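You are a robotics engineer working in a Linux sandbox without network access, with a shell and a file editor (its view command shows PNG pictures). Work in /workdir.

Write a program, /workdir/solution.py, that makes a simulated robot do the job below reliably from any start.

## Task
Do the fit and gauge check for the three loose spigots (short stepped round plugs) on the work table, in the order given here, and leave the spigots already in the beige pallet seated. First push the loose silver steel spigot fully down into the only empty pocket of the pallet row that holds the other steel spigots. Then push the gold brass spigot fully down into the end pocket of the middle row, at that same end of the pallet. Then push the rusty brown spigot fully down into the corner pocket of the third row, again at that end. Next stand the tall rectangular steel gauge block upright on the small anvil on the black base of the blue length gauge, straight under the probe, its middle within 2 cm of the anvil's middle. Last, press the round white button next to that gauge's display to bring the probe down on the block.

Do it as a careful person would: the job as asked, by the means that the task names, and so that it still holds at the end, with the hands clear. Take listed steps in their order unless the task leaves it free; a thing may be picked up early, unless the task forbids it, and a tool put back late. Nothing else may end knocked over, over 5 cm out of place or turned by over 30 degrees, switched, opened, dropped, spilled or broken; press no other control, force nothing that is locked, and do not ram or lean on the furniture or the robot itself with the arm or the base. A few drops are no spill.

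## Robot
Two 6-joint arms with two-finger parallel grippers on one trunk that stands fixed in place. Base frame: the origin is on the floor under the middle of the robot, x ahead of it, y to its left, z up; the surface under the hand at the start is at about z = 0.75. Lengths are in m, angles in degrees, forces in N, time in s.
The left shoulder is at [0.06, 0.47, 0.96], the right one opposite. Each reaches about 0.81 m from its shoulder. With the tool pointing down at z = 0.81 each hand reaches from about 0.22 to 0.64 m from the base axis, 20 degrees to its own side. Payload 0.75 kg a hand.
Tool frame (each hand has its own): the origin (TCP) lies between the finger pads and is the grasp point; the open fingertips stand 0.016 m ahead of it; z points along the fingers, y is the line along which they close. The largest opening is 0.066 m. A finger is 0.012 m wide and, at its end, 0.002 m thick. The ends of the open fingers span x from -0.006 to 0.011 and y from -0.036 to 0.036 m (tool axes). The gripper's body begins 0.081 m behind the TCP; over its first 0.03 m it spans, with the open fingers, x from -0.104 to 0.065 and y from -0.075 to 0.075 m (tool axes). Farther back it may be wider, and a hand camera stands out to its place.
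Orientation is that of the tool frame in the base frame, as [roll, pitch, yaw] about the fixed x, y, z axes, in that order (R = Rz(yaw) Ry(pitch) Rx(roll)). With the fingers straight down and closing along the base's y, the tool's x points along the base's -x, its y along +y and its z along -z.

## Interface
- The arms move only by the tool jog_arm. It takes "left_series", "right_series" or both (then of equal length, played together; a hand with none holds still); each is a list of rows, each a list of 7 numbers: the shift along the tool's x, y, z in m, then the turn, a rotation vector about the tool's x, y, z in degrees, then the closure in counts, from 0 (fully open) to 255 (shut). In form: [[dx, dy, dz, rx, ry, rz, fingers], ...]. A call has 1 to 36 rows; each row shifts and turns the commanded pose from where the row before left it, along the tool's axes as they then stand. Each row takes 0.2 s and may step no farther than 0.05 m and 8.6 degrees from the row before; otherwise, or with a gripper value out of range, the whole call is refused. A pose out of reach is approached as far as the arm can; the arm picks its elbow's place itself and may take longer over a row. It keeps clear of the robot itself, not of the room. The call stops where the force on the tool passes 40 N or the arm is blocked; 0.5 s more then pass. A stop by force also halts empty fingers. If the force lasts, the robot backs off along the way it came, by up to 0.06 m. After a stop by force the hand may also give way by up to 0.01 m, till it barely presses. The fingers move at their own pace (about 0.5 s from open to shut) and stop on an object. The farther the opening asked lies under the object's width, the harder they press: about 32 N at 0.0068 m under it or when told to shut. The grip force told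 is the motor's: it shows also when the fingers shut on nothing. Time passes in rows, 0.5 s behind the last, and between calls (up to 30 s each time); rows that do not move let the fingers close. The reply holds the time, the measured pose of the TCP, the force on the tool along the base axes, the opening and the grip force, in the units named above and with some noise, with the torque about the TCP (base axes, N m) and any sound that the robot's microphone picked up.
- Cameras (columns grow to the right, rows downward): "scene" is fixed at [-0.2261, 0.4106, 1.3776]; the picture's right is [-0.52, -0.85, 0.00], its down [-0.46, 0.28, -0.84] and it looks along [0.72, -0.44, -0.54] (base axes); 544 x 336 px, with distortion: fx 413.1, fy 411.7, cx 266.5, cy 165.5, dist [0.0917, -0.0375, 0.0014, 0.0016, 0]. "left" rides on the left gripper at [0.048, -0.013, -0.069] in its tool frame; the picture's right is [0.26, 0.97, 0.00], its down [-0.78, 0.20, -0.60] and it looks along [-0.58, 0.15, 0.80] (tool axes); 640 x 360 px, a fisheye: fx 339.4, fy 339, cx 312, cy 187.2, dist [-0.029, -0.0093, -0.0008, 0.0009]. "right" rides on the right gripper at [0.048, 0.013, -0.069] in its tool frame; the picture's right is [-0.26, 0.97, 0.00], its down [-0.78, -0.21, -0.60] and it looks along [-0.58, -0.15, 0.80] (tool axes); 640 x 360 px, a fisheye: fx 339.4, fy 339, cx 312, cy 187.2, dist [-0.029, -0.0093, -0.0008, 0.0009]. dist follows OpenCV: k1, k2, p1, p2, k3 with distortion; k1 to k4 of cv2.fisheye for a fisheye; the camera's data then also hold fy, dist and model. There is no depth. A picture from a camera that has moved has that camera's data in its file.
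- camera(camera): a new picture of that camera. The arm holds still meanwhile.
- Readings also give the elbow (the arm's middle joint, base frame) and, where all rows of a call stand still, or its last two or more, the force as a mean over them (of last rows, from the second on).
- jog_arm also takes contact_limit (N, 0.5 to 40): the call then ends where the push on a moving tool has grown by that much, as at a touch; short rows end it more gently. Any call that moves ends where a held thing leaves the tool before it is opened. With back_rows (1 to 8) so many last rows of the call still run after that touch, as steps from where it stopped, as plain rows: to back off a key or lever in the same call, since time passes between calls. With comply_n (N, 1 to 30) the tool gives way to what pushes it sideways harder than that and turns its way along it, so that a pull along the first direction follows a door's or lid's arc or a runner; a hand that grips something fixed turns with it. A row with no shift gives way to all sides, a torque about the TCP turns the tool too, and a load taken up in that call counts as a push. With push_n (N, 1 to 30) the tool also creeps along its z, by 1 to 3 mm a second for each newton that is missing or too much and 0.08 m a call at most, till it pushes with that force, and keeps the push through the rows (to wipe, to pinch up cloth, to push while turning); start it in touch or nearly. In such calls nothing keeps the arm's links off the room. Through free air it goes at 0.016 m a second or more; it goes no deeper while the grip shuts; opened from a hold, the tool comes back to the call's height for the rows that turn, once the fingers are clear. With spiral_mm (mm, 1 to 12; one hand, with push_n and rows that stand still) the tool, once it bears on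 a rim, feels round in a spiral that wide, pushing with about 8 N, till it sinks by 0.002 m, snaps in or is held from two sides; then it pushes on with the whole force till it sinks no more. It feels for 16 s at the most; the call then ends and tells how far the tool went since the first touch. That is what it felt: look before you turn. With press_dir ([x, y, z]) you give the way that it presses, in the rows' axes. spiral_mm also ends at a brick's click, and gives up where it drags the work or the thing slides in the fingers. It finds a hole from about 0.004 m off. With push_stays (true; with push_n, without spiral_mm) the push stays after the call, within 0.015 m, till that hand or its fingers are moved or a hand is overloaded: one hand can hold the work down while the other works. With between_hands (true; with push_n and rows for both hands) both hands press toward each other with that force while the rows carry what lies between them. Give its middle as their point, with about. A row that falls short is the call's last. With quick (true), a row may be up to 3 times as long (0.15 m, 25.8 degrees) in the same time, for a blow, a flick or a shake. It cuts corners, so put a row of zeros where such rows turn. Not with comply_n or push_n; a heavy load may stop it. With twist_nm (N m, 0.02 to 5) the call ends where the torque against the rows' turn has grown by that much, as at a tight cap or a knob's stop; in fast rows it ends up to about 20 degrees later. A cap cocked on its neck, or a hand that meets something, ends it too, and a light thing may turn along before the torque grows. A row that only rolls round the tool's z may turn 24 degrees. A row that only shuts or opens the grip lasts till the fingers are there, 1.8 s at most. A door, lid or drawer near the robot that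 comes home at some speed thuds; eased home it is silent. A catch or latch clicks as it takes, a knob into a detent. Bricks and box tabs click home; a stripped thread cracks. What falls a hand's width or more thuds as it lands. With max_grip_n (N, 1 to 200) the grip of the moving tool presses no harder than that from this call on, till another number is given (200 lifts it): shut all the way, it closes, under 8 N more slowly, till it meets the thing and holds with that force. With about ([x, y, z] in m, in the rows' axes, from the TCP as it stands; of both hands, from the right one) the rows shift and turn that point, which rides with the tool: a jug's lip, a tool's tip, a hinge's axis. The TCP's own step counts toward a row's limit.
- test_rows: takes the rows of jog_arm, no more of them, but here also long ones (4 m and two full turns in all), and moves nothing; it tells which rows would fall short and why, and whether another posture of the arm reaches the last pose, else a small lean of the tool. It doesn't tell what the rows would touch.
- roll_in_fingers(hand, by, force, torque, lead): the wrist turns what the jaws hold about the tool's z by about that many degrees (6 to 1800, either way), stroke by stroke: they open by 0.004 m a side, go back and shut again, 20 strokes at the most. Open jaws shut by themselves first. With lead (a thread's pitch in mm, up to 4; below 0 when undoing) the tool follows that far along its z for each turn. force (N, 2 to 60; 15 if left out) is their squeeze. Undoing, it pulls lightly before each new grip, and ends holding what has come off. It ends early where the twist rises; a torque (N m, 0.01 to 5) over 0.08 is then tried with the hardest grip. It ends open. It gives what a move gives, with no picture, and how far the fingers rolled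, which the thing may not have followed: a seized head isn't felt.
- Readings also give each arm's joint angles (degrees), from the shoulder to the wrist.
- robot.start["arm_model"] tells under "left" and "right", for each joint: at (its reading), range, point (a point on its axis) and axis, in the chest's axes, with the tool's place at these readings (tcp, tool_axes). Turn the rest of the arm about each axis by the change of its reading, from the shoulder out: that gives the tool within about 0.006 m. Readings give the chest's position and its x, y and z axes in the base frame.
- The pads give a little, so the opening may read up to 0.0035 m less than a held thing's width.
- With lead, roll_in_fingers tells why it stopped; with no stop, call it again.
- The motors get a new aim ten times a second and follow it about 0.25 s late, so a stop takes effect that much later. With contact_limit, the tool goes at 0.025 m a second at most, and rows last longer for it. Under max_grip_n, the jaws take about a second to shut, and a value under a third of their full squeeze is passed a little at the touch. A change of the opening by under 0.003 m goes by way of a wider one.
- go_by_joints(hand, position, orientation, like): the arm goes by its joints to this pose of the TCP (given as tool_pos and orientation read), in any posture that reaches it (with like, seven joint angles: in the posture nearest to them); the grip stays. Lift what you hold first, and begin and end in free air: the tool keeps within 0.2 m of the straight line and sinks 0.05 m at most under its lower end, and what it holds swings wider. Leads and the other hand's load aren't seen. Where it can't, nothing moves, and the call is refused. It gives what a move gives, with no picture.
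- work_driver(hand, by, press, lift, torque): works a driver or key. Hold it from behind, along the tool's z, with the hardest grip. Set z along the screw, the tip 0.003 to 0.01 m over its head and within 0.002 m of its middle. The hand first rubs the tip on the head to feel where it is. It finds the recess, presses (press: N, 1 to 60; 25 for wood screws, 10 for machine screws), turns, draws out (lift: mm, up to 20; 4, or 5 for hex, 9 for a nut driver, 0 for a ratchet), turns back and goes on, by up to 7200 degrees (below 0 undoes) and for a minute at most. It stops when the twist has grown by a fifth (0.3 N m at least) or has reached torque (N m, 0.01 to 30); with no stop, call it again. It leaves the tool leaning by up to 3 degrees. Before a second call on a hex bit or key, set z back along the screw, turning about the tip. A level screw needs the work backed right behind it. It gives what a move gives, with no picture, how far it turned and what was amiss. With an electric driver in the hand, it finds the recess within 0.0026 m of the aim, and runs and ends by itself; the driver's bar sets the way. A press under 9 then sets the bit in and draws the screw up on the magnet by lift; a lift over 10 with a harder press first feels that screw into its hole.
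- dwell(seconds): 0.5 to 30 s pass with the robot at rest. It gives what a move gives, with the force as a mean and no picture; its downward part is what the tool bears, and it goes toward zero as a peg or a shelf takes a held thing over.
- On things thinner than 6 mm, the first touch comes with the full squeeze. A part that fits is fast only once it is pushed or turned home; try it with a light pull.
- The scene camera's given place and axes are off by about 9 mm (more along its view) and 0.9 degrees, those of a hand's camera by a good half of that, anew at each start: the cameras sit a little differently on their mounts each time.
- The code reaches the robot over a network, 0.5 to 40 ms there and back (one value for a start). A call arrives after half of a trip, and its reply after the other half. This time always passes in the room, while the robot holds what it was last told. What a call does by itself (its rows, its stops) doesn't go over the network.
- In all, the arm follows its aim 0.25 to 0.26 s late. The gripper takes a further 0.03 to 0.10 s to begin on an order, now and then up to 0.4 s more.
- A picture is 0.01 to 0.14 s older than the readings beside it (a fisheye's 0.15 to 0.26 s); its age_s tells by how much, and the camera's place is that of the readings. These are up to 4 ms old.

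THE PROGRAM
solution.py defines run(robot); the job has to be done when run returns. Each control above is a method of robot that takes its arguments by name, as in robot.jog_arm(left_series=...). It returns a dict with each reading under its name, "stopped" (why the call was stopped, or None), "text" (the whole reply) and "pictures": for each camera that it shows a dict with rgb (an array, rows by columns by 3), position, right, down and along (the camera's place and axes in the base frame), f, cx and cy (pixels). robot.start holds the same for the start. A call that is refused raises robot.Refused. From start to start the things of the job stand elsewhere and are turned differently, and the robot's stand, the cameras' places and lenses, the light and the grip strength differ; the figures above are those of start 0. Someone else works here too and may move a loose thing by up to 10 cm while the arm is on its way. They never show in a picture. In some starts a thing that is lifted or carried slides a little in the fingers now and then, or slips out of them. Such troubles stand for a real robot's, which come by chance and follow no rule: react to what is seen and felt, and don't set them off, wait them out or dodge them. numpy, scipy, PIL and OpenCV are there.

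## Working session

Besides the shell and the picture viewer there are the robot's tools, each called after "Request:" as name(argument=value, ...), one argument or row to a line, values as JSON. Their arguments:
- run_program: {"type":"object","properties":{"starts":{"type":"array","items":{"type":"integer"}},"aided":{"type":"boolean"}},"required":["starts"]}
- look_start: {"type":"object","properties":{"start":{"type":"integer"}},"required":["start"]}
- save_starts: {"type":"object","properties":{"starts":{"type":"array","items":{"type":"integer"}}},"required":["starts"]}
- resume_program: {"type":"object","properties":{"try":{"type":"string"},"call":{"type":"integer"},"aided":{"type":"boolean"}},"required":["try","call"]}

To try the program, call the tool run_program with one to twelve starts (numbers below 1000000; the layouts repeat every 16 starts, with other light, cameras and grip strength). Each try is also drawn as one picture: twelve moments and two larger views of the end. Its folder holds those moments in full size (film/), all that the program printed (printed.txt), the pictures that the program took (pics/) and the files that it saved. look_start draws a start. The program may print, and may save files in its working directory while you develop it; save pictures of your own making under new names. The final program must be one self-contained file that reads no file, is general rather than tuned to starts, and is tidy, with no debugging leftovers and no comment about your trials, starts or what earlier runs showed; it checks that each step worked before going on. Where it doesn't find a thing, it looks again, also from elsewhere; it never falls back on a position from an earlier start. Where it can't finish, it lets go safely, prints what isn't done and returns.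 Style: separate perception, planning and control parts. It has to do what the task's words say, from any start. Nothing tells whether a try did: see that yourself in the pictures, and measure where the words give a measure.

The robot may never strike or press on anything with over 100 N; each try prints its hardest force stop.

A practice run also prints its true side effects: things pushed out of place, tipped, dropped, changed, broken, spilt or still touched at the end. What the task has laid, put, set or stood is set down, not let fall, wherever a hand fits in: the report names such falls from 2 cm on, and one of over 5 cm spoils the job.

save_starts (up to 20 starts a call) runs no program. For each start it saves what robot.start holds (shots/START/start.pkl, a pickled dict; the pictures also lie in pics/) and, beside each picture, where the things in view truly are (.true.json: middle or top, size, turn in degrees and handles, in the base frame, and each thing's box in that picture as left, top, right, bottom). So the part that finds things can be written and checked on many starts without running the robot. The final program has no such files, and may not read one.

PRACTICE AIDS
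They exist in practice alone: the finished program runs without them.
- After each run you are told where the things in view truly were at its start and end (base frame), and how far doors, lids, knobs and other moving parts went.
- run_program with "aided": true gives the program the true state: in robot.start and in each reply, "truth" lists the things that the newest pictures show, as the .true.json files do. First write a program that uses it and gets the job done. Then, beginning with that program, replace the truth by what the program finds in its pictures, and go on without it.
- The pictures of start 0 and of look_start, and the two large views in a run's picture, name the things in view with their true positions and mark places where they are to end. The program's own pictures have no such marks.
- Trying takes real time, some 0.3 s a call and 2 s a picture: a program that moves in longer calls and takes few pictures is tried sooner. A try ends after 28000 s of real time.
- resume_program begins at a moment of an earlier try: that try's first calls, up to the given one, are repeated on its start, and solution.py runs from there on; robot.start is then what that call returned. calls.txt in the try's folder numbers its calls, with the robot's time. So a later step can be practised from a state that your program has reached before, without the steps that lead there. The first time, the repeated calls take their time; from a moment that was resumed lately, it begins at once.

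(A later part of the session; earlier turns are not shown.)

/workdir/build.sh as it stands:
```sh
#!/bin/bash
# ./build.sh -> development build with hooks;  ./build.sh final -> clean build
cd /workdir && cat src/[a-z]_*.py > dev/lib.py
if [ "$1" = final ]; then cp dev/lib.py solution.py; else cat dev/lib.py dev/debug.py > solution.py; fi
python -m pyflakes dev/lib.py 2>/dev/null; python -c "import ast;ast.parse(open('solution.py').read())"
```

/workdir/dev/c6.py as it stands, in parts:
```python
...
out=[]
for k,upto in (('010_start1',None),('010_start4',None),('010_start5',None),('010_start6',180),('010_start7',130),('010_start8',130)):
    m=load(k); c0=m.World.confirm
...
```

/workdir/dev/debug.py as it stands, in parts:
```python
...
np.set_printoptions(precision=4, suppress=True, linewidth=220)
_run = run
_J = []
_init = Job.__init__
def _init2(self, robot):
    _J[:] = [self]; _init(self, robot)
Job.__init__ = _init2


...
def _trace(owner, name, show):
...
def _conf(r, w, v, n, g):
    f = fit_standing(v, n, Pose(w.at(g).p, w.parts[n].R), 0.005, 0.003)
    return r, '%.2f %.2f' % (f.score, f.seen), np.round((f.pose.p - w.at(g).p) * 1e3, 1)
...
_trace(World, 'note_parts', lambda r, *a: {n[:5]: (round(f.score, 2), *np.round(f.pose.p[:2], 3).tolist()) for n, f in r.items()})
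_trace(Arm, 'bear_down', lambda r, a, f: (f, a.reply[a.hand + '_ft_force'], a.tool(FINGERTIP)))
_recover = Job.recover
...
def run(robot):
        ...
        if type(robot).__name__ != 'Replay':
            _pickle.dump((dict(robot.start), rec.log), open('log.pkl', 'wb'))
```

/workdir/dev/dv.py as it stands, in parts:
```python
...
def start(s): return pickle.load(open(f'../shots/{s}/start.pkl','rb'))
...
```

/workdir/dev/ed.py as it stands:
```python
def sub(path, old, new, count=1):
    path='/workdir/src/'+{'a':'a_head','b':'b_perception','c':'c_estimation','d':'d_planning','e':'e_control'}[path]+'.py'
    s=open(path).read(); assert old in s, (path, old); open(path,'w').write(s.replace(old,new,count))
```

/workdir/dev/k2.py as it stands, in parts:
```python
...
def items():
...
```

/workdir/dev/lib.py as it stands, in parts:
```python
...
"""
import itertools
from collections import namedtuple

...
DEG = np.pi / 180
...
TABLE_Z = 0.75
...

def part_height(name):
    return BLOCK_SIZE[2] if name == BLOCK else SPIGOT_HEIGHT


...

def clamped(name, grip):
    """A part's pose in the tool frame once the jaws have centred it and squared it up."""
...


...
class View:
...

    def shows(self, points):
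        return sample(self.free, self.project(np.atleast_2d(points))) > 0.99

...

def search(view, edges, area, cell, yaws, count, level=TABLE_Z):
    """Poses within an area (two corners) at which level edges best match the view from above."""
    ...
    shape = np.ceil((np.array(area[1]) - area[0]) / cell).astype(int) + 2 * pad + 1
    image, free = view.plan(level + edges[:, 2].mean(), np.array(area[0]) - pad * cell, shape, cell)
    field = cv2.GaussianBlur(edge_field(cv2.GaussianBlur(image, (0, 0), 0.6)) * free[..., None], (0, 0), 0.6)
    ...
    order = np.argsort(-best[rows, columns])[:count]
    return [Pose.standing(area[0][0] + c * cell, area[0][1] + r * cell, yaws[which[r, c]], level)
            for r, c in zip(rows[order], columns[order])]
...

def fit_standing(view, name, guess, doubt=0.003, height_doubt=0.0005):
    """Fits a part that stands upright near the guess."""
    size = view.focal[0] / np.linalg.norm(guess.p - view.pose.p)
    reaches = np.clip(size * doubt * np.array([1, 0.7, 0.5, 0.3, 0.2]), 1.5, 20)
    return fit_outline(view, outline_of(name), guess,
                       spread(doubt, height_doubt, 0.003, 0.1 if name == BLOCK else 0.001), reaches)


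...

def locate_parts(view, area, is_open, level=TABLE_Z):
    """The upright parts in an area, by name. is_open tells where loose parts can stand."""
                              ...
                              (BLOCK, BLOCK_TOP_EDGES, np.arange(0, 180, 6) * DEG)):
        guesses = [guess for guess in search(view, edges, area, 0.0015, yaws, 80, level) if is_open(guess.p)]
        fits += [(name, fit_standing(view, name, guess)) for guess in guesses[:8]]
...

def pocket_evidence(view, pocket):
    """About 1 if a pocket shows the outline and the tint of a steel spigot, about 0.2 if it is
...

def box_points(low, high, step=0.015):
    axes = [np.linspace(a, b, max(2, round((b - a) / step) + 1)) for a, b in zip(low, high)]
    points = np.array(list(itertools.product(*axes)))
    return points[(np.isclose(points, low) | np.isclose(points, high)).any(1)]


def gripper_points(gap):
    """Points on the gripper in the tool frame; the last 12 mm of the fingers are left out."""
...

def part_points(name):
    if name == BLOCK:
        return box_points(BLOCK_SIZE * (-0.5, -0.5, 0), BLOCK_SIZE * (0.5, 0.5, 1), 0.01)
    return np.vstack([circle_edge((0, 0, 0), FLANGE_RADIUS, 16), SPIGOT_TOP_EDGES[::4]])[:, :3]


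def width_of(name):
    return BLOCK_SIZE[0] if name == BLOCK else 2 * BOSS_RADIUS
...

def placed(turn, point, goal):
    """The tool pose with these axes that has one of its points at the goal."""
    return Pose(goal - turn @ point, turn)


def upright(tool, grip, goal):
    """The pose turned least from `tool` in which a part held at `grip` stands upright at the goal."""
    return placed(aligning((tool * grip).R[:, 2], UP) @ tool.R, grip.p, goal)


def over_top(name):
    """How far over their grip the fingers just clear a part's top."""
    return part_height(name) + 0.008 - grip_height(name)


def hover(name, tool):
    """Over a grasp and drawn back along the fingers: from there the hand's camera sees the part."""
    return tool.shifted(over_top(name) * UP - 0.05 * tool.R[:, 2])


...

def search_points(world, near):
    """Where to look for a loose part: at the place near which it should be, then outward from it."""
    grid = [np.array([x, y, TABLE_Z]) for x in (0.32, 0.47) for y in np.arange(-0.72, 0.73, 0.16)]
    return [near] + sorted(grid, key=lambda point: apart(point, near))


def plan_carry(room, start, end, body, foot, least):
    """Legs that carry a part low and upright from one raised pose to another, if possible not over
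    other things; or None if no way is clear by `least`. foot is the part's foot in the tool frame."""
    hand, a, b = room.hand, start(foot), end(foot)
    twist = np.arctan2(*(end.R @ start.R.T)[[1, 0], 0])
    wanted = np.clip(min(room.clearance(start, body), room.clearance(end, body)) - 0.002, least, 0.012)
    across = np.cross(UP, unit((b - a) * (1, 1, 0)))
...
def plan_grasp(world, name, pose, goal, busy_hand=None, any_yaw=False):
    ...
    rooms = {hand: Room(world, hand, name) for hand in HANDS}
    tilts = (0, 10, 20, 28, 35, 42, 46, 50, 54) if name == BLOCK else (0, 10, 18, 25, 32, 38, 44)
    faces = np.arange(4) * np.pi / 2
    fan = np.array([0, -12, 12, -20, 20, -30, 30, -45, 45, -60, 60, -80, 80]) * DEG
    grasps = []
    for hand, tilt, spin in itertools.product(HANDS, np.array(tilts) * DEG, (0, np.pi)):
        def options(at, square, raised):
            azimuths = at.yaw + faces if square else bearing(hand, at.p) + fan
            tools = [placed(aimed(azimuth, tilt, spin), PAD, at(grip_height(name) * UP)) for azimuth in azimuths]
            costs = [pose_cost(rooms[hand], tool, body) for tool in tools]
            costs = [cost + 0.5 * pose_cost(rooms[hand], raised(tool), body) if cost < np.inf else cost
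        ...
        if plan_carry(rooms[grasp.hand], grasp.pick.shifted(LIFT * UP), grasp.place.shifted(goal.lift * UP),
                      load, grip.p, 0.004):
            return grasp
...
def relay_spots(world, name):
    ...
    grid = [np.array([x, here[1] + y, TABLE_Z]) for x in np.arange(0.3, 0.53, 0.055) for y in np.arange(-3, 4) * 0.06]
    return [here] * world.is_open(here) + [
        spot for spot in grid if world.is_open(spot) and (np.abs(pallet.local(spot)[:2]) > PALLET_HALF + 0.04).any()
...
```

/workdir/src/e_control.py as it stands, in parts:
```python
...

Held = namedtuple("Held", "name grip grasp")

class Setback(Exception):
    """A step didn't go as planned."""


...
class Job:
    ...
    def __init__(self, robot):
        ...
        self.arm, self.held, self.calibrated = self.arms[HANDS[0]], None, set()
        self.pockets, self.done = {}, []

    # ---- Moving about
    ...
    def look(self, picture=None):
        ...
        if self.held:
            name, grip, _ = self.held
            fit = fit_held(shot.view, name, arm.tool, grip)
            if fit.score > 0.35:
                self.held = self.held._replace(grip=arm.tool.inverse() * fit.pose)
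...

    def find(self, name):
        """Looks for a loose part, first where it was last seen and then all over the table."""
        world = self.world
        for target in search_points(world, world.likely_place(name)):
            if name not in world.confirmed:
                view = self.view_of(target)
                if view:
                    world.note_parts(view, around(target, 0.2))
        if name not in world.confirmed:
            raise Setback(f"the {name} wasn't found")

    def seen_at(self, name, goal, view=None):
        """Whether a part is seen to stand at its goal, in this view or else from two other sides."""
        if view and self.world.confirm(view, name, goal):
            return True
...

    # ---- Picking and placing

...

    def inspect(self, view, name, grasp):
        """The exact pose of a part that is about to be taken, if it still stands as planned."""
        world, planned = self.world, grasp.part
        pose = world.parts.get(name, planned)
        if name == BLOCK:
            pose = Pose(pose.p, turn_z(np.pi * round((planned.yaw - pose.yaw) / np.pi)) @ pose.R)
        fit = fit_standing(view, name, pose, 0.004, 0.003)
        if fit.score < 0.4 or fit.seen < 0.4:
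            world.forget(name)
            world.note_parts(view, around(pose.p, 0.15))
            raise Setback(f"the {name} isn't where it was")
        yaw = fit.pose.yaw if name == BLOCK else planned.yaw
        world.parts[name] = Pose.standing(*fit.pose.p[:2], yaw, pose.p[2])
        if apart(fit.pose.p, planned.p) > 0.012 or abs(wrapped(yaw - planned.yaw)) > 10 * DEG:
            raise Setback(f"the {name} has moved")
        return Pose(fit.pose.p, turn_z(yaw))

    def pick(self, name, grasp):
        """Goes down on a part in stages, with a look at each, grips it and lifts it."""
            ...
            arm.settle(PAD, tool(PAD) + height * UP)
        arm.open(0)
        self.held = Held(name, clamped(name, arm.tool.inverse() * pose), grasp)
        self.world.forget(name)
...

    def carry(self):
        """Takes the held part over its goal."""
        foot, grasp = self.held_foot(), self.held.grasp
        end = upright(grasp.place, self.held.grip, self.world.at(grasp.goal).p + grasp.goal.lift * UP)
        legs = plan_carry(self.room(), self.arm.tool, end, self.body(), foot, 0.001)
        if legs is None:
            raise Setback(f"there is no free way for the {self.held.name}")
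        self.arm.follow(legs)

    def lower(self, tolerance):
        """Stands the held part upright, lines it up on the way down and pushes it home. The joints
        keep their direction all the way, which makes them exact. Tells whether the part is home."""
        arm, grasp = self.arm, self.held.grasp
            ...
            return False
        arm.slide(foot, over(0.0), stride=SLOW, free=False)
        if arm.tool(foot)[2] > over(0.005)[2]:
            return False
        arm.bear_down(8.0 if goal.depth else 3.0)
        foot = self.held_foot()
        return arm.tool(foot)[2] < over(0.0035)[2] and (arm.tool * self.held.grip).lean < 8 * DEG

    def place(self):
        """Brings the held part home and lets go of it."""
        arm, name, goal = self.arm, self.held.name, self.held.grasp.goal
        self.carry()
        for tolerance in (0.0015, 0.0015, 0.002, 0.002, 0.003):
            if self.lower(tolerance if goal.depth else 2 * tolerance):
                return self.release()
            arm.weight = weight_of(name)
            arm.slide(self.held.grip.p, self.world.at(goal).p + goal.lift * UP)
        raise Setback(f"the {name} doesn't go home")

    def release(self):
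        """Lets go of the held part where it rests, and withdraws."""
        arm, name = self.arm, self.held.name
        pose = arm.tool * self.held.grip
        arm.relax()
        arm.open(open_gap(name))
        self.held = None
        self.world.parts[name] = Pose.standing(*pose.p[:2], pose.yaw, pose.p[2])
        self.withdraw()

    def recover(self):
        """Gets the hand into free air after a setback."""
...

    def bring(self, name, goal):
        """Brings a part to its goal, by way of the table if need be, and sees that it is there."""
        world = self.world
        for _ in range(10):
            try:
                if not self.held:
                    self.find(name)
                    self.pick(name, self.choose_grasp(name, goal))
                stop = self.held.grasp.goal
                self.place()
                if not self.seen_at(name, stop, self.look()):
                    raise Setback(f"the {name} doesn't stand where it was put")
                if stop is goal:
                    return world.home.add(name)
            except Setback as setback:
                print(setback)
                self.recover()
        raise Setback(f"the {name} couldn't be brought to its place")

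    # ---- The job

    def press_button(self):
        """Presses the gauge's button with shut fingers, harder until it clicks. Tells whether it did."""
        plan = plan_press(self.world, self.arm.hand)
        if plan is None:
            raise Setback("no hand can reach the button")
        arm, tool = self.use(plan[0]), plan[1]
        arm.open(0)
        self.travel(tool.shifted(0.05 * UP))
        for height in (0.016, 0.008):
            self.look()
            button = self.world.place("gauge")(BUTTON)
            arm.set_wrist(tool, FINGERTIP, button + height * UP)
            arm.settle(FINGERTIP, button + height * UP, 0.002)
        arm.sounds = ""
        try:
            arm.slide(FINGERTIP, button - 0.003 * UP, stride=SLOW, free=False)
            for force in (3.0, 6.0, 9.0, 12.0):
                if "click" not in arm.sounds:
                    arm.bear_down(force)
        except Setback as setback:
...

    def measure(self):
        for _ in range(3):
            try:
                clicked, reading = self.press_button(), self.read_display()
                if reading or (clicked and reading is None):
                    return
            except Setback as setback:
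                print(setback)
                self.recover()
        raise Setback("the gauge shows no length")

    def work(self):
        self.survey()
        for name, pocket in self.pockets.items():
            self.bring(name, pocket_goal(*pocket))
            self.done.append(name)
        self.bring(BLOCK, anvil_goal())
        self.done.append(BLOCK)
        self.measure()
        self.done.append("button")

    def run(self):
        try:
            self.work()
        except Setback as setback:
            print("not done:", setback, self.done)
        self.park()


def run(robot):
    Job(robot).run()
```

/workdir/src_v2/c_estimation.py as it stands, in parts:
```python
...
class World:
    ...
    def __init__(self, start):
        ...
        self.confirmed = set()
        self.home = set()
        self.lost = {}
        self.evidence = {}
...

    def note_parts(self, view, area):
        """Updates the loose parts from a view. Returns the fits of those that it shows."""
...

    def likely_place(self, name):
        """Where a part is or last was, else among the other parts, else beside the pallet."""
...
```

View /workdir/v/m.png

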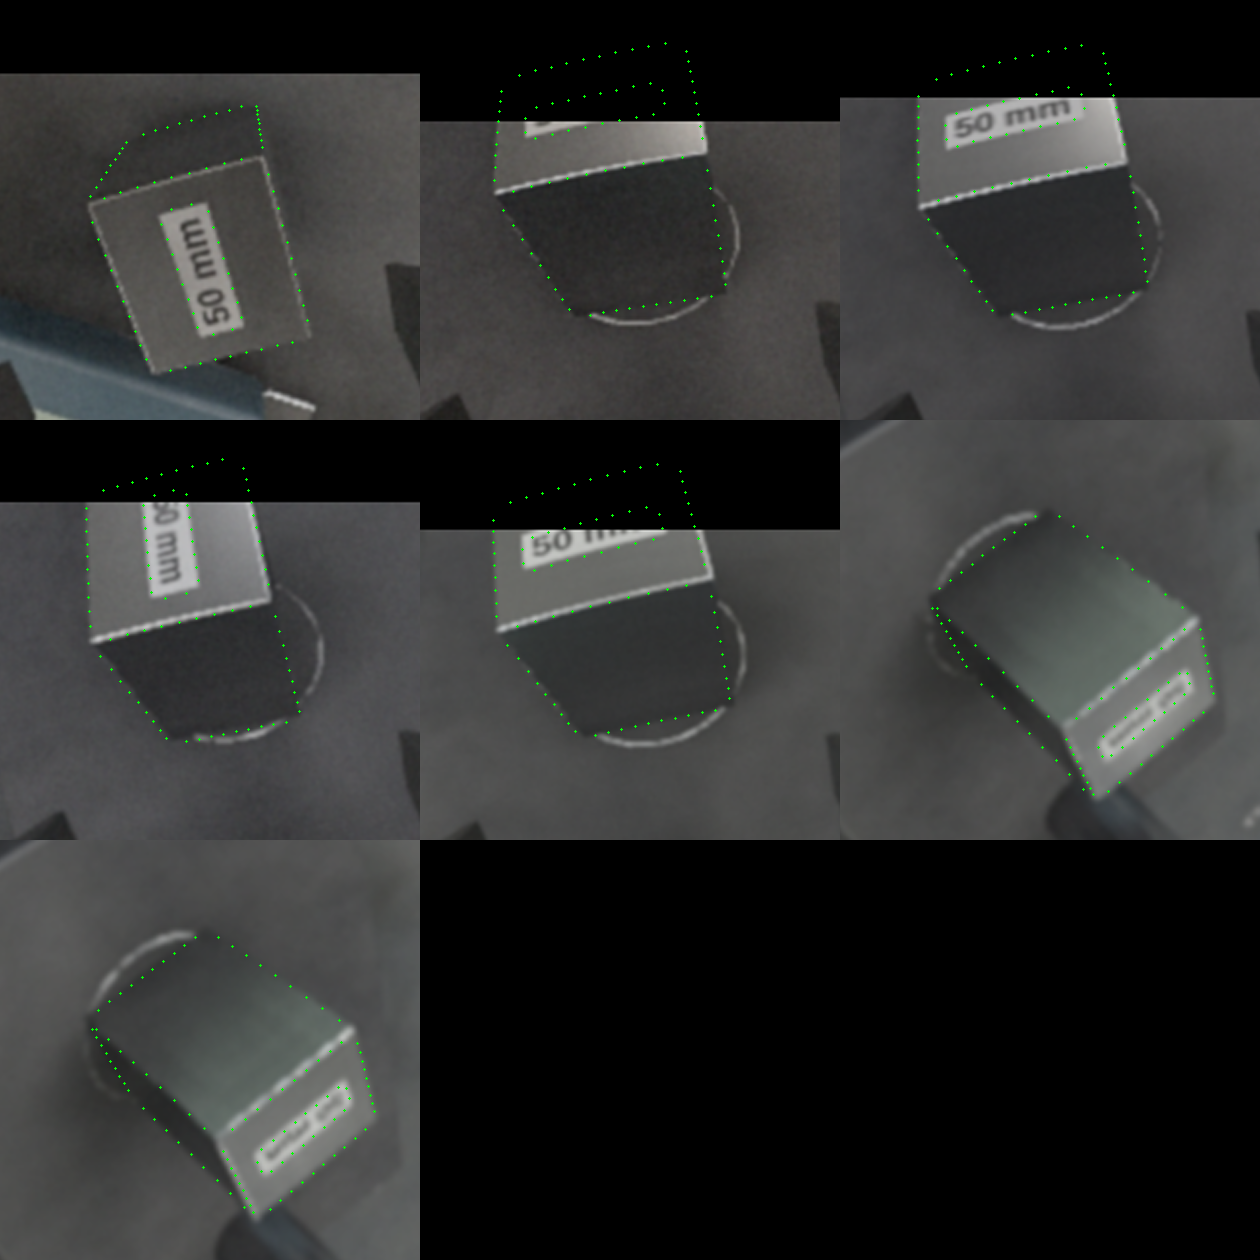

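```bash
cd /workdir/dev && cat > p2.py <<'E'
from ed import sub
import re
# ---- geometry
sub('a','import itertools\n','import contextlib\nimport functools\nimport itertools\n')
sub('a','''def part_height(name):''','''def placed(turn, point, goal):
    """The pose with these axes that has one of its points at the goal."""
    return Pose(goal - turn @ point, turn)


def box_points(low, high, step=0.015):
    axes = [np.linspace(a, b, max(2, round((b - a) / step) + 1)) for a, b in zip(low, high)]
    points = np.array(list(itertools.product(*axes)))
    return points[(np.isclose(points, low) | np.isclose(points, high)).any(1)]


def part_points(name):
    if name == BLOCK:
        return box_points(BLOCK_SIZE * (-0.5, -0.5, 0), BLOCK_SIZE * (0.5, 0.5, 1), 0.01)
    return np.array([turn_z(angle) @ point for angle in np.arange(16) * np.pi / 8
                     for point in ((FLANGE_RADIUS, 0, 0), (TOP_RADIUS, 0, SPIGOT_HEIGHT))])


def part_height(name):''')
sub('a','''def clamped(name, grip):''','''def turned_like(name, pose, other):
    """The same placing of a part, turned about its own axis to be most like another."""
    twist = (pose.inverse() * other).yaw
    return pose * Pose(R=turn_z(np.pi * round(twist / np.pi) if name == BLOCK else twist))


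def clamped(name, grip):''')
sub('d','''def box_points(low, high, step=0.015):
    axes = [np.linspace(a, b, max(2, round((b - a) / step) + 1)) for a, b in zip(low, high)]
    points = np.array(list(itertools.product(*axes)))
    return points[(np.isclose(points, low) | np.isclose(points, high)).any(1)]


''','')
sub('d','''def part_points(name):
    if name == BLOCK:
        return box_points(BLOCK_SIZE * (-0.5, -0.5, 0), BLOCK_SIZE * (0.5, 0.5, 1), 0.01)
    return np.vstack([circle_edge((0, 0, 0), FLANGE_RADIUS, 16), SPIGOT_TOP_EDGES[::4]])[:, :3]


''','')
sub('d','''def placed(turn, point, goal):
    """The tool pose with these axes that has one of its points at the goal."""
    return Pose(goal - turn @ point, turn)


''','')
# ---- perception
sub('b','''def fit_standing(view, name, guess, doubt=0.003, height_doubt=0.0005):
    """Fits a part that stands upright near the guess."""
    size = view.focal[0] / np.linalg.norm(guess.p - view.pose.p)
    reaches = np.clip(size * doubt * np.array([1, 0.7, 0.5, 0.3, 0.2]), 1.5, 20)
    return fit_outline(view, outline_of(name), guess,
                       spread(doubt, height_doubt, 0.003, 0.1 if name == BLOCK else 0.001), reaches)
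''','''def fit_part(view, name, guess, doubt=0.003, height_doubt=0.0005):
    """Fits a part near the guess. One that stands upright is kept so."""
    reaches = np.clip(view.scale(guess.p) * doubt * np.array([1, 0.7, 0.5, 0.3, 0.2]), 1.5, 20)
    if guess.lean < 2 * DEG:
        cov = spread(doubt, height_doubt, 0.003, 0.1 if name == BLOCK else 0.001)
    else:
        cov = spread(2 * doubt, 2 * doubt, 0.15, 0.1 if name == BLOCK else 0.001)
    return fit_outline(view, outline_of(name), guess, cov, reaches)


def sweep(view, name, poses, radius, step):
    """Shifts each of a part's poses, which lie close together, level to where its outline matches
    the picture best. Returns pairs of a score and a pose."""
    centre, steps = poses[0](part_height(name) / 2 * UP), np.arange(-radius, radius + step / 2, step)
    shifts = np.array(list(itertools.product(steps, steps, [0.0])))
    offsets = view.project(centre + shifts) - view.project(centre)
    field = cv2.GaussianBlur(view.field * view.free[..., None], (0, 0), 0.4 * step * view.scale(centre))
    matches = []
    for pose in poses:
        edges = outline_of(name)(pose.local(view.pose.p))
        uv, normals = view.edge_pixels(pose, edges)
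        samples = sample(field, uv + offsets[:, None]).reshape(len(shifts), -1)
        scores = samples @ expected_field(normals, edges[:, 6]).ravel() / len(edges)
        matches.append((scores.max(), pose.shifted(shifts[scores.argmax()])))
    return matches


def strongest(matches, count):
    return [pose for _, pose in sorted(matches, key=lambda match: -match[0])[:count]]


def refit(view, name, guess):
    """The best fit of a part within about a centimetre of the guess."""
    twists = np.arange(-12, 13, 4) * DEG if name == BLOCK else [0.0]
    matches = sweep(view, name, [guess * Pose(R=turn_z(twist)) for twist in twists], 0.012, 0.0015)
    return max((fit_part(view, name, pose, 0.003, 0.003) for pose in [guess] + strongest(matches, 2)),
               key=lambda fit: fit.score * np.sqrt(fit.seen))
''')
sub('b','''    def shows(self, points):''','''    def scale(self, point):
        """Pixels per metre at a point."""
        return self.focal[0] / np.linalg.norm(point - self.pose.p)

    def shows(self, points):''')
sub('b','''def pocket_evidence(view, pocket):''','''def fallen_poses(name):
    """The ways in which a dropped part may rest, with its middle over the origin."""
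    if name == BLOCK:
        turns = [turn_z(yaw * DEG) for yaw in range(0, 180, 10)]
        turns += [turn_z(yaw * DEG) @ turn_y(lean * DEG) @ turn_z(side * DEG)
                  for yaw in range(0, 360, 10) for lean in (15, 90) for side in (0, 90)]
    else:
        turns = [np.eye(3)] + [turn_z(yaw * DEG) @ turn_y(lean * DEG) for lean, count in ((15, 8), (30, 12), (102, 30))
                               for yaw in np.arange(count) * 360 / count]
    poses = [placed(turn, part_height(name) / 2 * UP, np.zeros(3)) for turn in turns]
    return [pose.shifted(-pose(part_points(name))[:, 2].min() * UP) for pose in poses]


def locate_fallen(view, name, spots, is_vacant):
    """The best fit of a part that rests in any way within 2 cm of one of these spots, or None."""
    poses, matches = fallen_poses(name), []
    for spot in spots:
        if view.shows(spot).all():
            found = sweep(view, name, [pose.shifted(spot) for pose in poses], 0.02, 0.0025)
            matches += sorted((match for match in found if is_vacant(match[1].p)), key=lambda match: -match[0])[:6]
    guesses = [guess if guess.lean > 2 * DEG else guess * Pose(R=turn_y(3 * DEG)) for guess in strongest(matches, 40)]
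    fits = [fit_part(view, name, fit_part(view, name, guess).pose, 0.002, 0.003) for guess in guesses]
    return best_of([fit for fit in fits if fit.seen > 0.7 and is_vacant(fit.pose.p)
                    and (name == BLOCK or spigot_kind(view, fit.pose) == name)], 0.5)


def pocket_evidence(view, pocket):''')
for f in 'bc':
    p='/workdir/src/'+{'b':'b_perception','c':'c_estimation'}[f]+'.py'; s=open(p).read(); open(p,'w').write(s.replace('fit_standing','fit_part'))
sub('b','''def search(view, edges, area, cell, yaws, count, level=TABLE_Z):''','''def search(view, edges, area, cell, yaws, count):''')
sub('b','view.plan(level + edges','view.plan(TABLE_Z + edges')
sub('b','yaws[which[r, c]], level)','yaws[which[r, c]])')
sub('b','def locate_parts(view, area, is_open, level=TABLE_Z):','def locate_parts(view, area, is_open):')
sub('b','yaws, 80, level)','yaws, 80)')
# ---- estimation
p='/workdir/src/c_estimation.py'; s=open(p).read()
a=s.index('    def note_parts(self'); b=s.index('    def likely_place(self')
s=s[:a]+'''    def is_vacant(self, point):
        """Whether no known part stands at a point."""
        poses = [*self.parts.values(), *(self.pocket(*pocket) for pocket in self.filled)]
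        return all(apart(point, pose.p) > 0.025 for pose in poses)

    def has_fallen(self, name):
        """Whether a part is known to rest otherwise than upright on the table."""
        return name in self.parts and (self.parts[name].lean > DEG or self.parts[name].p[2] > TABLE_Z + 0.008)

    def note_parts(self, view, area, held=None):
        """Updates the parts that stand on the table from a view. Returns the fits of those it shows."""
        names = [name for name in SPIGOTS + (BLOCK,) if name not in (held, *self.home) and not self.has_fallen(name)]
        fits = {name: fit for name, fit in locate_parts(view, area, self.is_open).items() if name in names}
        for name in names:
            pose = self.parts.get(name)
            if name in fits:
                if view.fisheye or not pose or apart(fits[name].pose.p, pose.p) > 0.02:
                    self.parts[name] = Pose.standing(*fits[name].pose.p[:2], fits[name].pose.yaw)
                if view.fisheye:
                    self.confirmed.add(name)
            elif pose and view.fisheye and (pose.p[:2] > area[0]).all() and (pose.p[:2] < area[1]).all():
                fit = refit(view, name, pose)
                if fit.seen > 0.95 and fit.score < 0.35:
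                    self.forget(name)
        return fits

    def note_fallen(self, view, name, near):
        """Searches around a point for a part that was dropped: it may lie or lean, also on a fixture."""
        grid = [np.array([near[0] + x, near[1] + y, TABLE_Z]) for x in np.arange(-3, 4) * 0.04
                for y in np.arange(-3, 4) * 0.04 if np.hypot(x, y) < 0.13]
        on_table = [[self.is_open(spot + corner) for corner in box_points((-0.02, -0.02, 0), (0.02, 0.02, 0), 1)]
                    for spot in grid]
        spots = ([spot for spot, corners in zip(grid, on_table) if any(corners)]
                 + [spot + 0.025 * UP for spot, corners in zip(grid, on_table) if not all(corners)])
        standing = self.parts.pop(name, None)
        fit = locate_fallen(view, name, spots, self.is_vacant)
        if fit:
            self.parts[name] = fit.pose if fit.pose.lean > 7 * DEG else Pose(fit.pose.p, turn_z(fit.pose.yaw))
            self.confirmed.add(name)
        elif standing:
            self.parts[name] = standing

    def confirm(self, view, name, goal):
        """Whether the view shows a part standing at the goal at which it was put."""
        place = self.at(goal)
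        fit = refit(view, name, Pose(place.p, self.parts[name].R))
        if (fit.score < 0.45 or fit.seen < 0.5 or abs(fit.pose.p[2] - place.p[2]) > 0.006
                or apart(fit.pose.p, place.p) > (0.007 if goal.depth else 0.012)):
            return False
        self.parts[name] = Pose.standing(*fit.pose.p[:2], fit.pose.yaw, place.p[2])
        self.confirmed.add(name)
        return True

    def forget(self, name):
        if name in self.parts:
            self.lose(name, self.parts.pop(name).p)

    def lose(self, name, point):
        self.lost[name] = np.r_[point[:2], TABLE_Z]
        self.confirmed.discard(name)

'''+s[b:]
open(p,'w').write(s)
# ---- planning
sub('d','''def plan_carry(room, start, end, body, foot, least):
    """Legs that carry a part low and upright from one raised pose to another, if possible not over
    other things; or None if no way is clear by `least`. foot is the part's foot in the tool frame."""
    hand, a, b = room.hand, start(foot), end(foot)
    twist = np.arctan2(*(end.R @ start.R.T)[[1, 0], 0])
''','''def plan_carry(room, start, end, body, grip, least):
    """Legs that carry a part, held at `grip`, low and upright from one raised pose to another, if
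    possible not over other things; or None if no way is clear by `least`."""
    hand, foot, a, b = room.hand, grip.p, start(grip.p), end(grip.p)
    twist = (end * upright(start, grip, a).inverse()).yaw
''')
sub('d','load, grip.p, 0.004)','load, grip, 0.004)')
sub('d','''    tilts = (0, 10, 20, 28, 35, 42, 46, 50, 54) if name == BLOCK else (0, 10, 18, 25, 32, 38, 44)
''','''    tilts = (0, 10, 20, 28, 35, 42, 46, 50, 54) if name == BLOCK else (0, 10, 18, 25, 32, 38, 44)
    if pose.lean > 60 * DEG:
        tilts = range(40, 62, 2)
''')
sub('d','''            azimuths = at.yaw + faces if square else bearing(hand, at.p) + fan
            tools = [placed(aimed(azimuth, tilt, spin), PAD, at(grip_height(name) * UP)) for azimuth in azimuths]
''','''            lean = aligning(UP, at.R[:, 2])
            azimuths = Pose(R=lean.T @ at.R).yaw + faces if square else bearing(hand, at.p) + fan
            if at.lean > 60 * DEG:
                azimuths = [np.arctan2(at.R[1, 2], at.R[0, 2])]
            tools = [placed(lean @ aimed(azimuth, tilt, spin), PAD, at(grip_height(name) * UP))
                     for azimuth in azimuths]
''')
sub('d','''    return [here] * world.is_open(here) + [''','''    return [here * (1, 1, 0) + TABLE_Z * UP] * world.is_open(here) + [''')
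E
python p2.py && cd .. && python - <<'E'
p='/workdir/src/e_control.py'; s=open(p).read()
def rep(old,new):
    global s
    assert old in s,old; s=s.replace(old,new,1)
def between(a,b,new):
    global s
    i=s.index(a); j=s.index(b,i) if b else len(s); s=s[:i]+new+s[j:]
rep('''Held = namedtuple("Held", "name grip grasp")''','''Held = namedtuple("Held", "name grip grasp setbacks")''')
rep('''    """A step didn't go as planned."""
''','''    """A step didn't go as planned, and may be tried again."""


class Impasse(Exception):
    """The job can't be finished."""
''')
rep('''        self.pockets, self.done = {}, []
''','''        self.pockets, self.vain_searches = {}, 0
''')
rep('''            name, grip, _ = self.held
            fit = fit_held(shot.view, name, arm.tool, grip)
''','''            name = self.held.name
            fit = fit_held(shot.view, name, arm.tool, self.held.grip)
''')
between('    def find(self, name):','    def seen_at(','''    def find(self, name):
        """Looks for a loose part, first from two sides where it last was, then all over the table."""
        world = self.world
        for target, spin in search_views(world.likely_place(name)):
            view = None if name in world.confirmed else self.view_of(target, spin=spin)
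            if view:
                fit = world.note_parts(view, around(target, 0.2)).get(name)
                if name in world.handled and (not fit or fit.score < 0.6):
                    world.note_fallen(view, name, target)
        if name not in world.confirmed:
            self.vain_searches += 1
            raise (Setback if self.vain_searches < 2 else Impasse)(f"the {name} wasn't found")

''')
between('    def inspect(self','    def pick(self','''    def inspect(self, view, name, grasp):
        """The exact pose of a part that is about to be taken, if it still rests as planned."""
        world, planned = self.world, grasp.part
        pose = turned_like(name, world.parts.get(name, planned), planned)
        fit = refit(view, name, pose)
        if fit.score < 0.4 or fit.seen < 0.4:
            world.forget(name)
            world.note_parts(view, around(pose.p, 0.15))
            raise Setback(f"the {name} isn't where it was")
        if pose.lean > DEG:
            world.parts[name] = fit.pose
        else:
            world.parts[name] = Pose.standing(*fit.pose.p[:2], fit.pose.yaw, pose.p[2])
        if apart(fit.pose.p, planned.p) > 0.012 or np.linalg.norm(planned.step_to(fit.pose)[3:]) > 10 * DEG:
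            raise Setback(f"the {name} has moved")
        return Pose(fit.pose.p, world.parts[name].R)

''')
between('        arm.open(0)\n        self.held = Held(','    def carry(self','''        self.world.handled.add(name)
        arm.open(0)
        self.held = Held(name, clamped(name, arm.tool.inverse() * pose), grasp, 0)
        self.world.forget(name)
        self.check_grip()
        arm.weight = weight_of(name)
        arm.slide(PAD, arm.tool(PAD) + LIFT * UP)

    def check_grip(self):
        """If the fingers' opening doesn't fit the held part, the part counts as lost under them."""
        name = self.held.name
        if not 0.024 < self.arm.gap < width_of(name) + 0.003:
            self.world.lose(name, (self.arm.tool * self.held.grip).p)
            self.held = None
            self.arm.open(open_gap(name))
            raise Setback(f"the {name} isn't in the fingers")

    def held_foot(self):
        """Checks the grip and looks at it; returns the held part's foot in the tool frame."""
        self.check_grip()
        self.look()
        return self.held.grip.p

''')
between('    def carry(self','    def lower(self','''    def carry(self):
        """Looks at the grip and at the things around, and takes the held part over its goal."""
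        self.check_grip()
        self.world.note_parts(self.look(), around(self.arm.tool.p, 0.2), self.held.name)
        name, grip, grasp, _ = self.held
        end = upright(grasp.place, grip, self.world.at(grasp.goal).p + grasp.goal.lift * UP)
        legs = plan_carry(self.room(), self.arm.tool, end, self.body(), grip, 0.001)
        if legs is None:
            raise Setback(f"there is no free way for the {name}")
        self.arm.follow(legs)

''')
between('        arm.slide(foot, over(0.0), stride=SLOW, free=False)','    def release(self','''        arm.slide(foot, over(0.0), stride=SLOW, free=False)
        if goal.depth and arm.tool(foot)[2] > over(goal.depth - 0.004)[2]:
            return False
        for _ in range(3):
            arm.bear_down(8.0 if goal.depth else 3.0)
            if arm.tool(foot)[2] < over(0.002)[2]:
                break
        foot = self.held_foot()
        return arm.tool(foot)[2] < over(0.004)[2] and (arm.tool * self.held.grip).lean < 8 * DEG

    def raise_held(self):
        """Lifts the held part to the height at which it is carried in, if it is lower."""
        arm, goal = self.arm, self.held.grasp.goal
        rise = self.world.at(goal).p[2] + goal.lift - (arm.tool * self.held.grip).p[2]
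        arm.weight = weight_of(self.held.name)
        if rise > 0.002:
            arm.slide(PAD, arm.tool(PAD) + rise * UP)

    def place(self):
        """Brings the held part home and lets go of it."""
        self.carry()
        for tolerance in (0.0015, 0.0015, 0.002, 0.002, 0.003):
            if self.lower(tolerance if self.held.grasp.goal.depth else tolerance + 0.003):
                self.release()
                return
            self.raise_held()
        raise Setback(f"the {self.held.name} doesn't go home")

''')
between('    def recover(self','    # ---- The job','''    def bring(self, name, goal):
        """Brings a part to its goal, by way of the table if need be, and sees that it is there."""
        for _ in range(3):
            if not self.held:
                self.find(name)
                self.pick(name, self.choose_grasp(name, goal))
            stop = self.held.grasp.goal
            self.place()
            if not self.seen_at(name, stop):
                self.world.forget(name)
                raise Setback(f"the {name} doesn't stand where it was put")
            if stop is goal:
                self.world.home.add(name)
                return
        raise Setback(f"the {name} is still not at its place")

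    # ---- Setbacks

    def turn_back(self):
        """Makes the place from which the held part was taken its goal."""
        grasp = self.held.grasp
        goal = table_goal(self.world, Pose(grasp.part.p), False)
        self.held = self.held._replace(grasp=grasp._replace(place=grasp.pick, goal=goal))

    def recover(self):
        """Gets the hand into free air. A part that keeps giving trouble is put back, to be taken anew."""
        if self.held:
            with contextlib.suppress(Setback):
                self.check_grip()
        if self.held:
            self.held = self.held._replace(setbacks=self.held.setbacks + 1)
            self.raise_held()
            if self.held.setbacks > 1:
                self.turn_back()
        elif self.room().clearance(self.arm.tool, self.body()) < 0.03:
            self.withdraw()

    def persist(self, step, tries):
        """Runs a step until it works."""
        for _ in range(tries):
            try:
                step()
                return
            except Setback as setback:
                print(f"Setback: {setback}.")
                with contextlib.suppress(Setback):
                    self.recover()
        raise Impasse("there were too many setbacks")

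    def let_go(self):
        """Sets a held part down where it was taken or, failing that, right under the hand."""
        if self.held:
            with contextlib.suppress(Setback):
                self.turn_back()
                self.place()
        if self.held:
            with contextlib.suppress(Setback):
                for _ in range(20):
                    self.arm.bear_down(4.0)
            self.release()

''')
between('    def seen_at(self','    # ---- Picking','''    def seen_at(self, name, goal):
        """Whether a part is seen to stand at its goal, from where the hand is or from two other sides."""
        for spin in (None, 0.0, 50 * DEG):
            view = self.look() if spin is None else self.view_of(self.world.at(goal)(0.02 * UP), 0.2, spin)
            if view and self.world.confirm(view, name, goal):
                return True
        return False

''')
between('    def measure(self','def run(robot)','''    def measure(self):
        """Brings the probe down on the block."""
        clicked, reading = self.press_button(), self.read_display()
        if not (reading or (clicked and reading is None)):
            raise Setback("the gauge shows no length")

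    def seat(self, name):
        self.bring(name, pocket_goal(*self.pockets[name]))

    def run(self):
        steps = [("find the things", self.survey, 3),
                 *((f"seat the {name}", functools.partial(self.seat, name), 12) for name in SPIGOTS),
                 ("stand the gauge block on the anvil", functools.partial(self.bring, BLOCK, anvil_goal()), 12),
                 ("press the gauge's button", self.measure, 3)]
        try:
            while steps:
                self.persist(*steps[0][1:])
                steps.pop(0)
            print("The job is done.")
        except Impasse as impasse:
            print(f"Giving up: {impasse}. Not done: {', '.join(step[0] for step in steps)}.")
        for step in (self.let_go, self.park):
            with contextlib.suppress(Impasse):
                self.persist(step, 3)


''')
open(p,'w').write(s)
import sys; sys.path.insert(0,'dev')
from ed import sub
sub('c','''        self.home = set()
''','''        self.handled = set()
        self.home = set()
''')
sub('d','''def search_points(world, near):
    """Where to look for a loose part: at the place near which it should be, then outward from it."""
    grid = [np.array([x, y, TABLE_Z]) for x in (0.32, 0.47) for y in np.arange(-0.72, 0.73, 0.16)]
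    return [near] + sorted(grid, key=lambda point: apart(point, near))
''','''def search_views(near):
    """Targets and spins for finding a loose part: the place near which it should be, then outward."""
    grid = [np.array([x, y, TABLE_Z]) for x in (0.32, 0.47) for y in np.arange(-0.72, 0.73, 0.16)]
    return [(near, 0.0), (near, 60 * DEG)] + [(point, 0.0) for point in sorted(grid, key=lambda p: apart(p, near))]
''')
E
python - <<'E'
p='/workdir/dev/debug.py'; s=open(p).read()
s=s.replace("f = fit_standing(v, n, Pose(w.at(g).p, w.parts[n].R), 0.005, 0.003)","f = refit(v, n, Pose(w.at(g).p, w.parts[n].R))")
s=s.replace("_trace(Arm, 'bear_down'","_trace(None, 'locate_fallen', lambda r, *a: r and ('%.2f %.2f' % (r.score, r.seen), r.pose.p, round(r.pose.lean / DEG), r.pose.R[:, 2]))\n_trace(Arm, 'bear_down'")
open(p,'w').write(s)
E
./build.sh && cd dev && cat > t5.py <<'E'
from t4 import *
# lying parts: for which directions is there a plan?
for s in (0,5):
  for n,lean,goal in ((SPIGOTS[1],102,pocket_goal(1,0)),(BLOCK,90,anvil_goal())):
    out=[]
    for yaw in range(0,360,30):
        w,T=mkworld(s); p=T[n].p
        for o in list(w.parts):
            if o!=n: del w.parts[o]
        P=placed(turn_z(yaw*DEG)@turn_y(lean*DEG),part_height(n)/2*UP,p); P=P.shifted((TABLE_Z-P(part_points(n))[:,2].min())*UP); w.parts[n]=P
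        g=plan_grasp(w,n,P,goal) or plan_grasp(w,n,P,table_goal(w,Pose(p),False))
        out.append((yaw,g and (g.hand[0],g.goal is goal,round(g.cost,1),round(np.arccos(-g.pick.R[2,2])/DEG),round(np.arccos(-g.place.R[2,2])/DEG))))
    print(s,n,p,out)
E
python t5.py
```

```text
0 brass spigot [0.343 0.148 0.75 ] [(0, ('l', False, np.float64(5.7), 46, 56)), (30, None), (60, None), (90, None), (120, None), (150, None), (180, None), (210, None), (240, None), (270, None), (300, None), (330, None)]
0 gauge block [0.329 0.036 0.75 ] [(0, None), (30, ('l', False, np.float64(2.1), 42, 48)), (60, None), (90, None), (120, None), (150, None), (180, None), (210, ('l', True, np.float64(4.8), 40, 50)), (240, None), (270, None), (300, None), (330, None)]
5 brass spigot [ 0.321 -0.319  0.75 ] [(0, None), (30, None), (60, None), (90, None), (120, None), (150, None), (180, None), (210, None), (240, None), (270, ('r', False, np.float64(6.5), 56, 46)), (300, None), (330, None)]
5 gauge block [ 0.47  -0.392  0.75 ] [(0, None), (30, None), (60, None), (90, ('r', False, np.float64(3.5), 34, 56)), (120, ('r', False, np.float64(2.4), 50, 40)), (150, ('r', False, np.float64(2.9), 48, 42)), (180, None), (210, None), (240, ('r', True, np.float64(5.5), 36, 54)), (270, None), (300, None), (330, None)]
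```

```bash
cd /workdir && python - <<'E'
p='/workdir/dev/debug.py'; s=open(p).read()
s=s.replace("_run = run\n","""_run = run
import builtins as _b
_T = []
def print(*a):
    t = ' '.join(str(x) for x in a); _T.append(t)
    if not t.startswith(' ') and t != 'SETBACK' or _J and type(_J[0].robot.robot).__name__ == 'Replay': _b.print(('[%d] ' % _J[0].robot.n if _J else '') + t)
""",1)
s=s.replace("            _pickle.dump(","            open('trace.txt', 'w').write('\\n'.join(_T) + '\\n')\n            _pickle.dump(")
open(p,'w').write(s)
E
./build.sh && cd dev && python - <<'E'
from rp import *
m,j,r=replay('010_start1',2,src='../solution.py',quiet=False)
E
```

```text
[2] calls 2 cpu 8 wall 7
```

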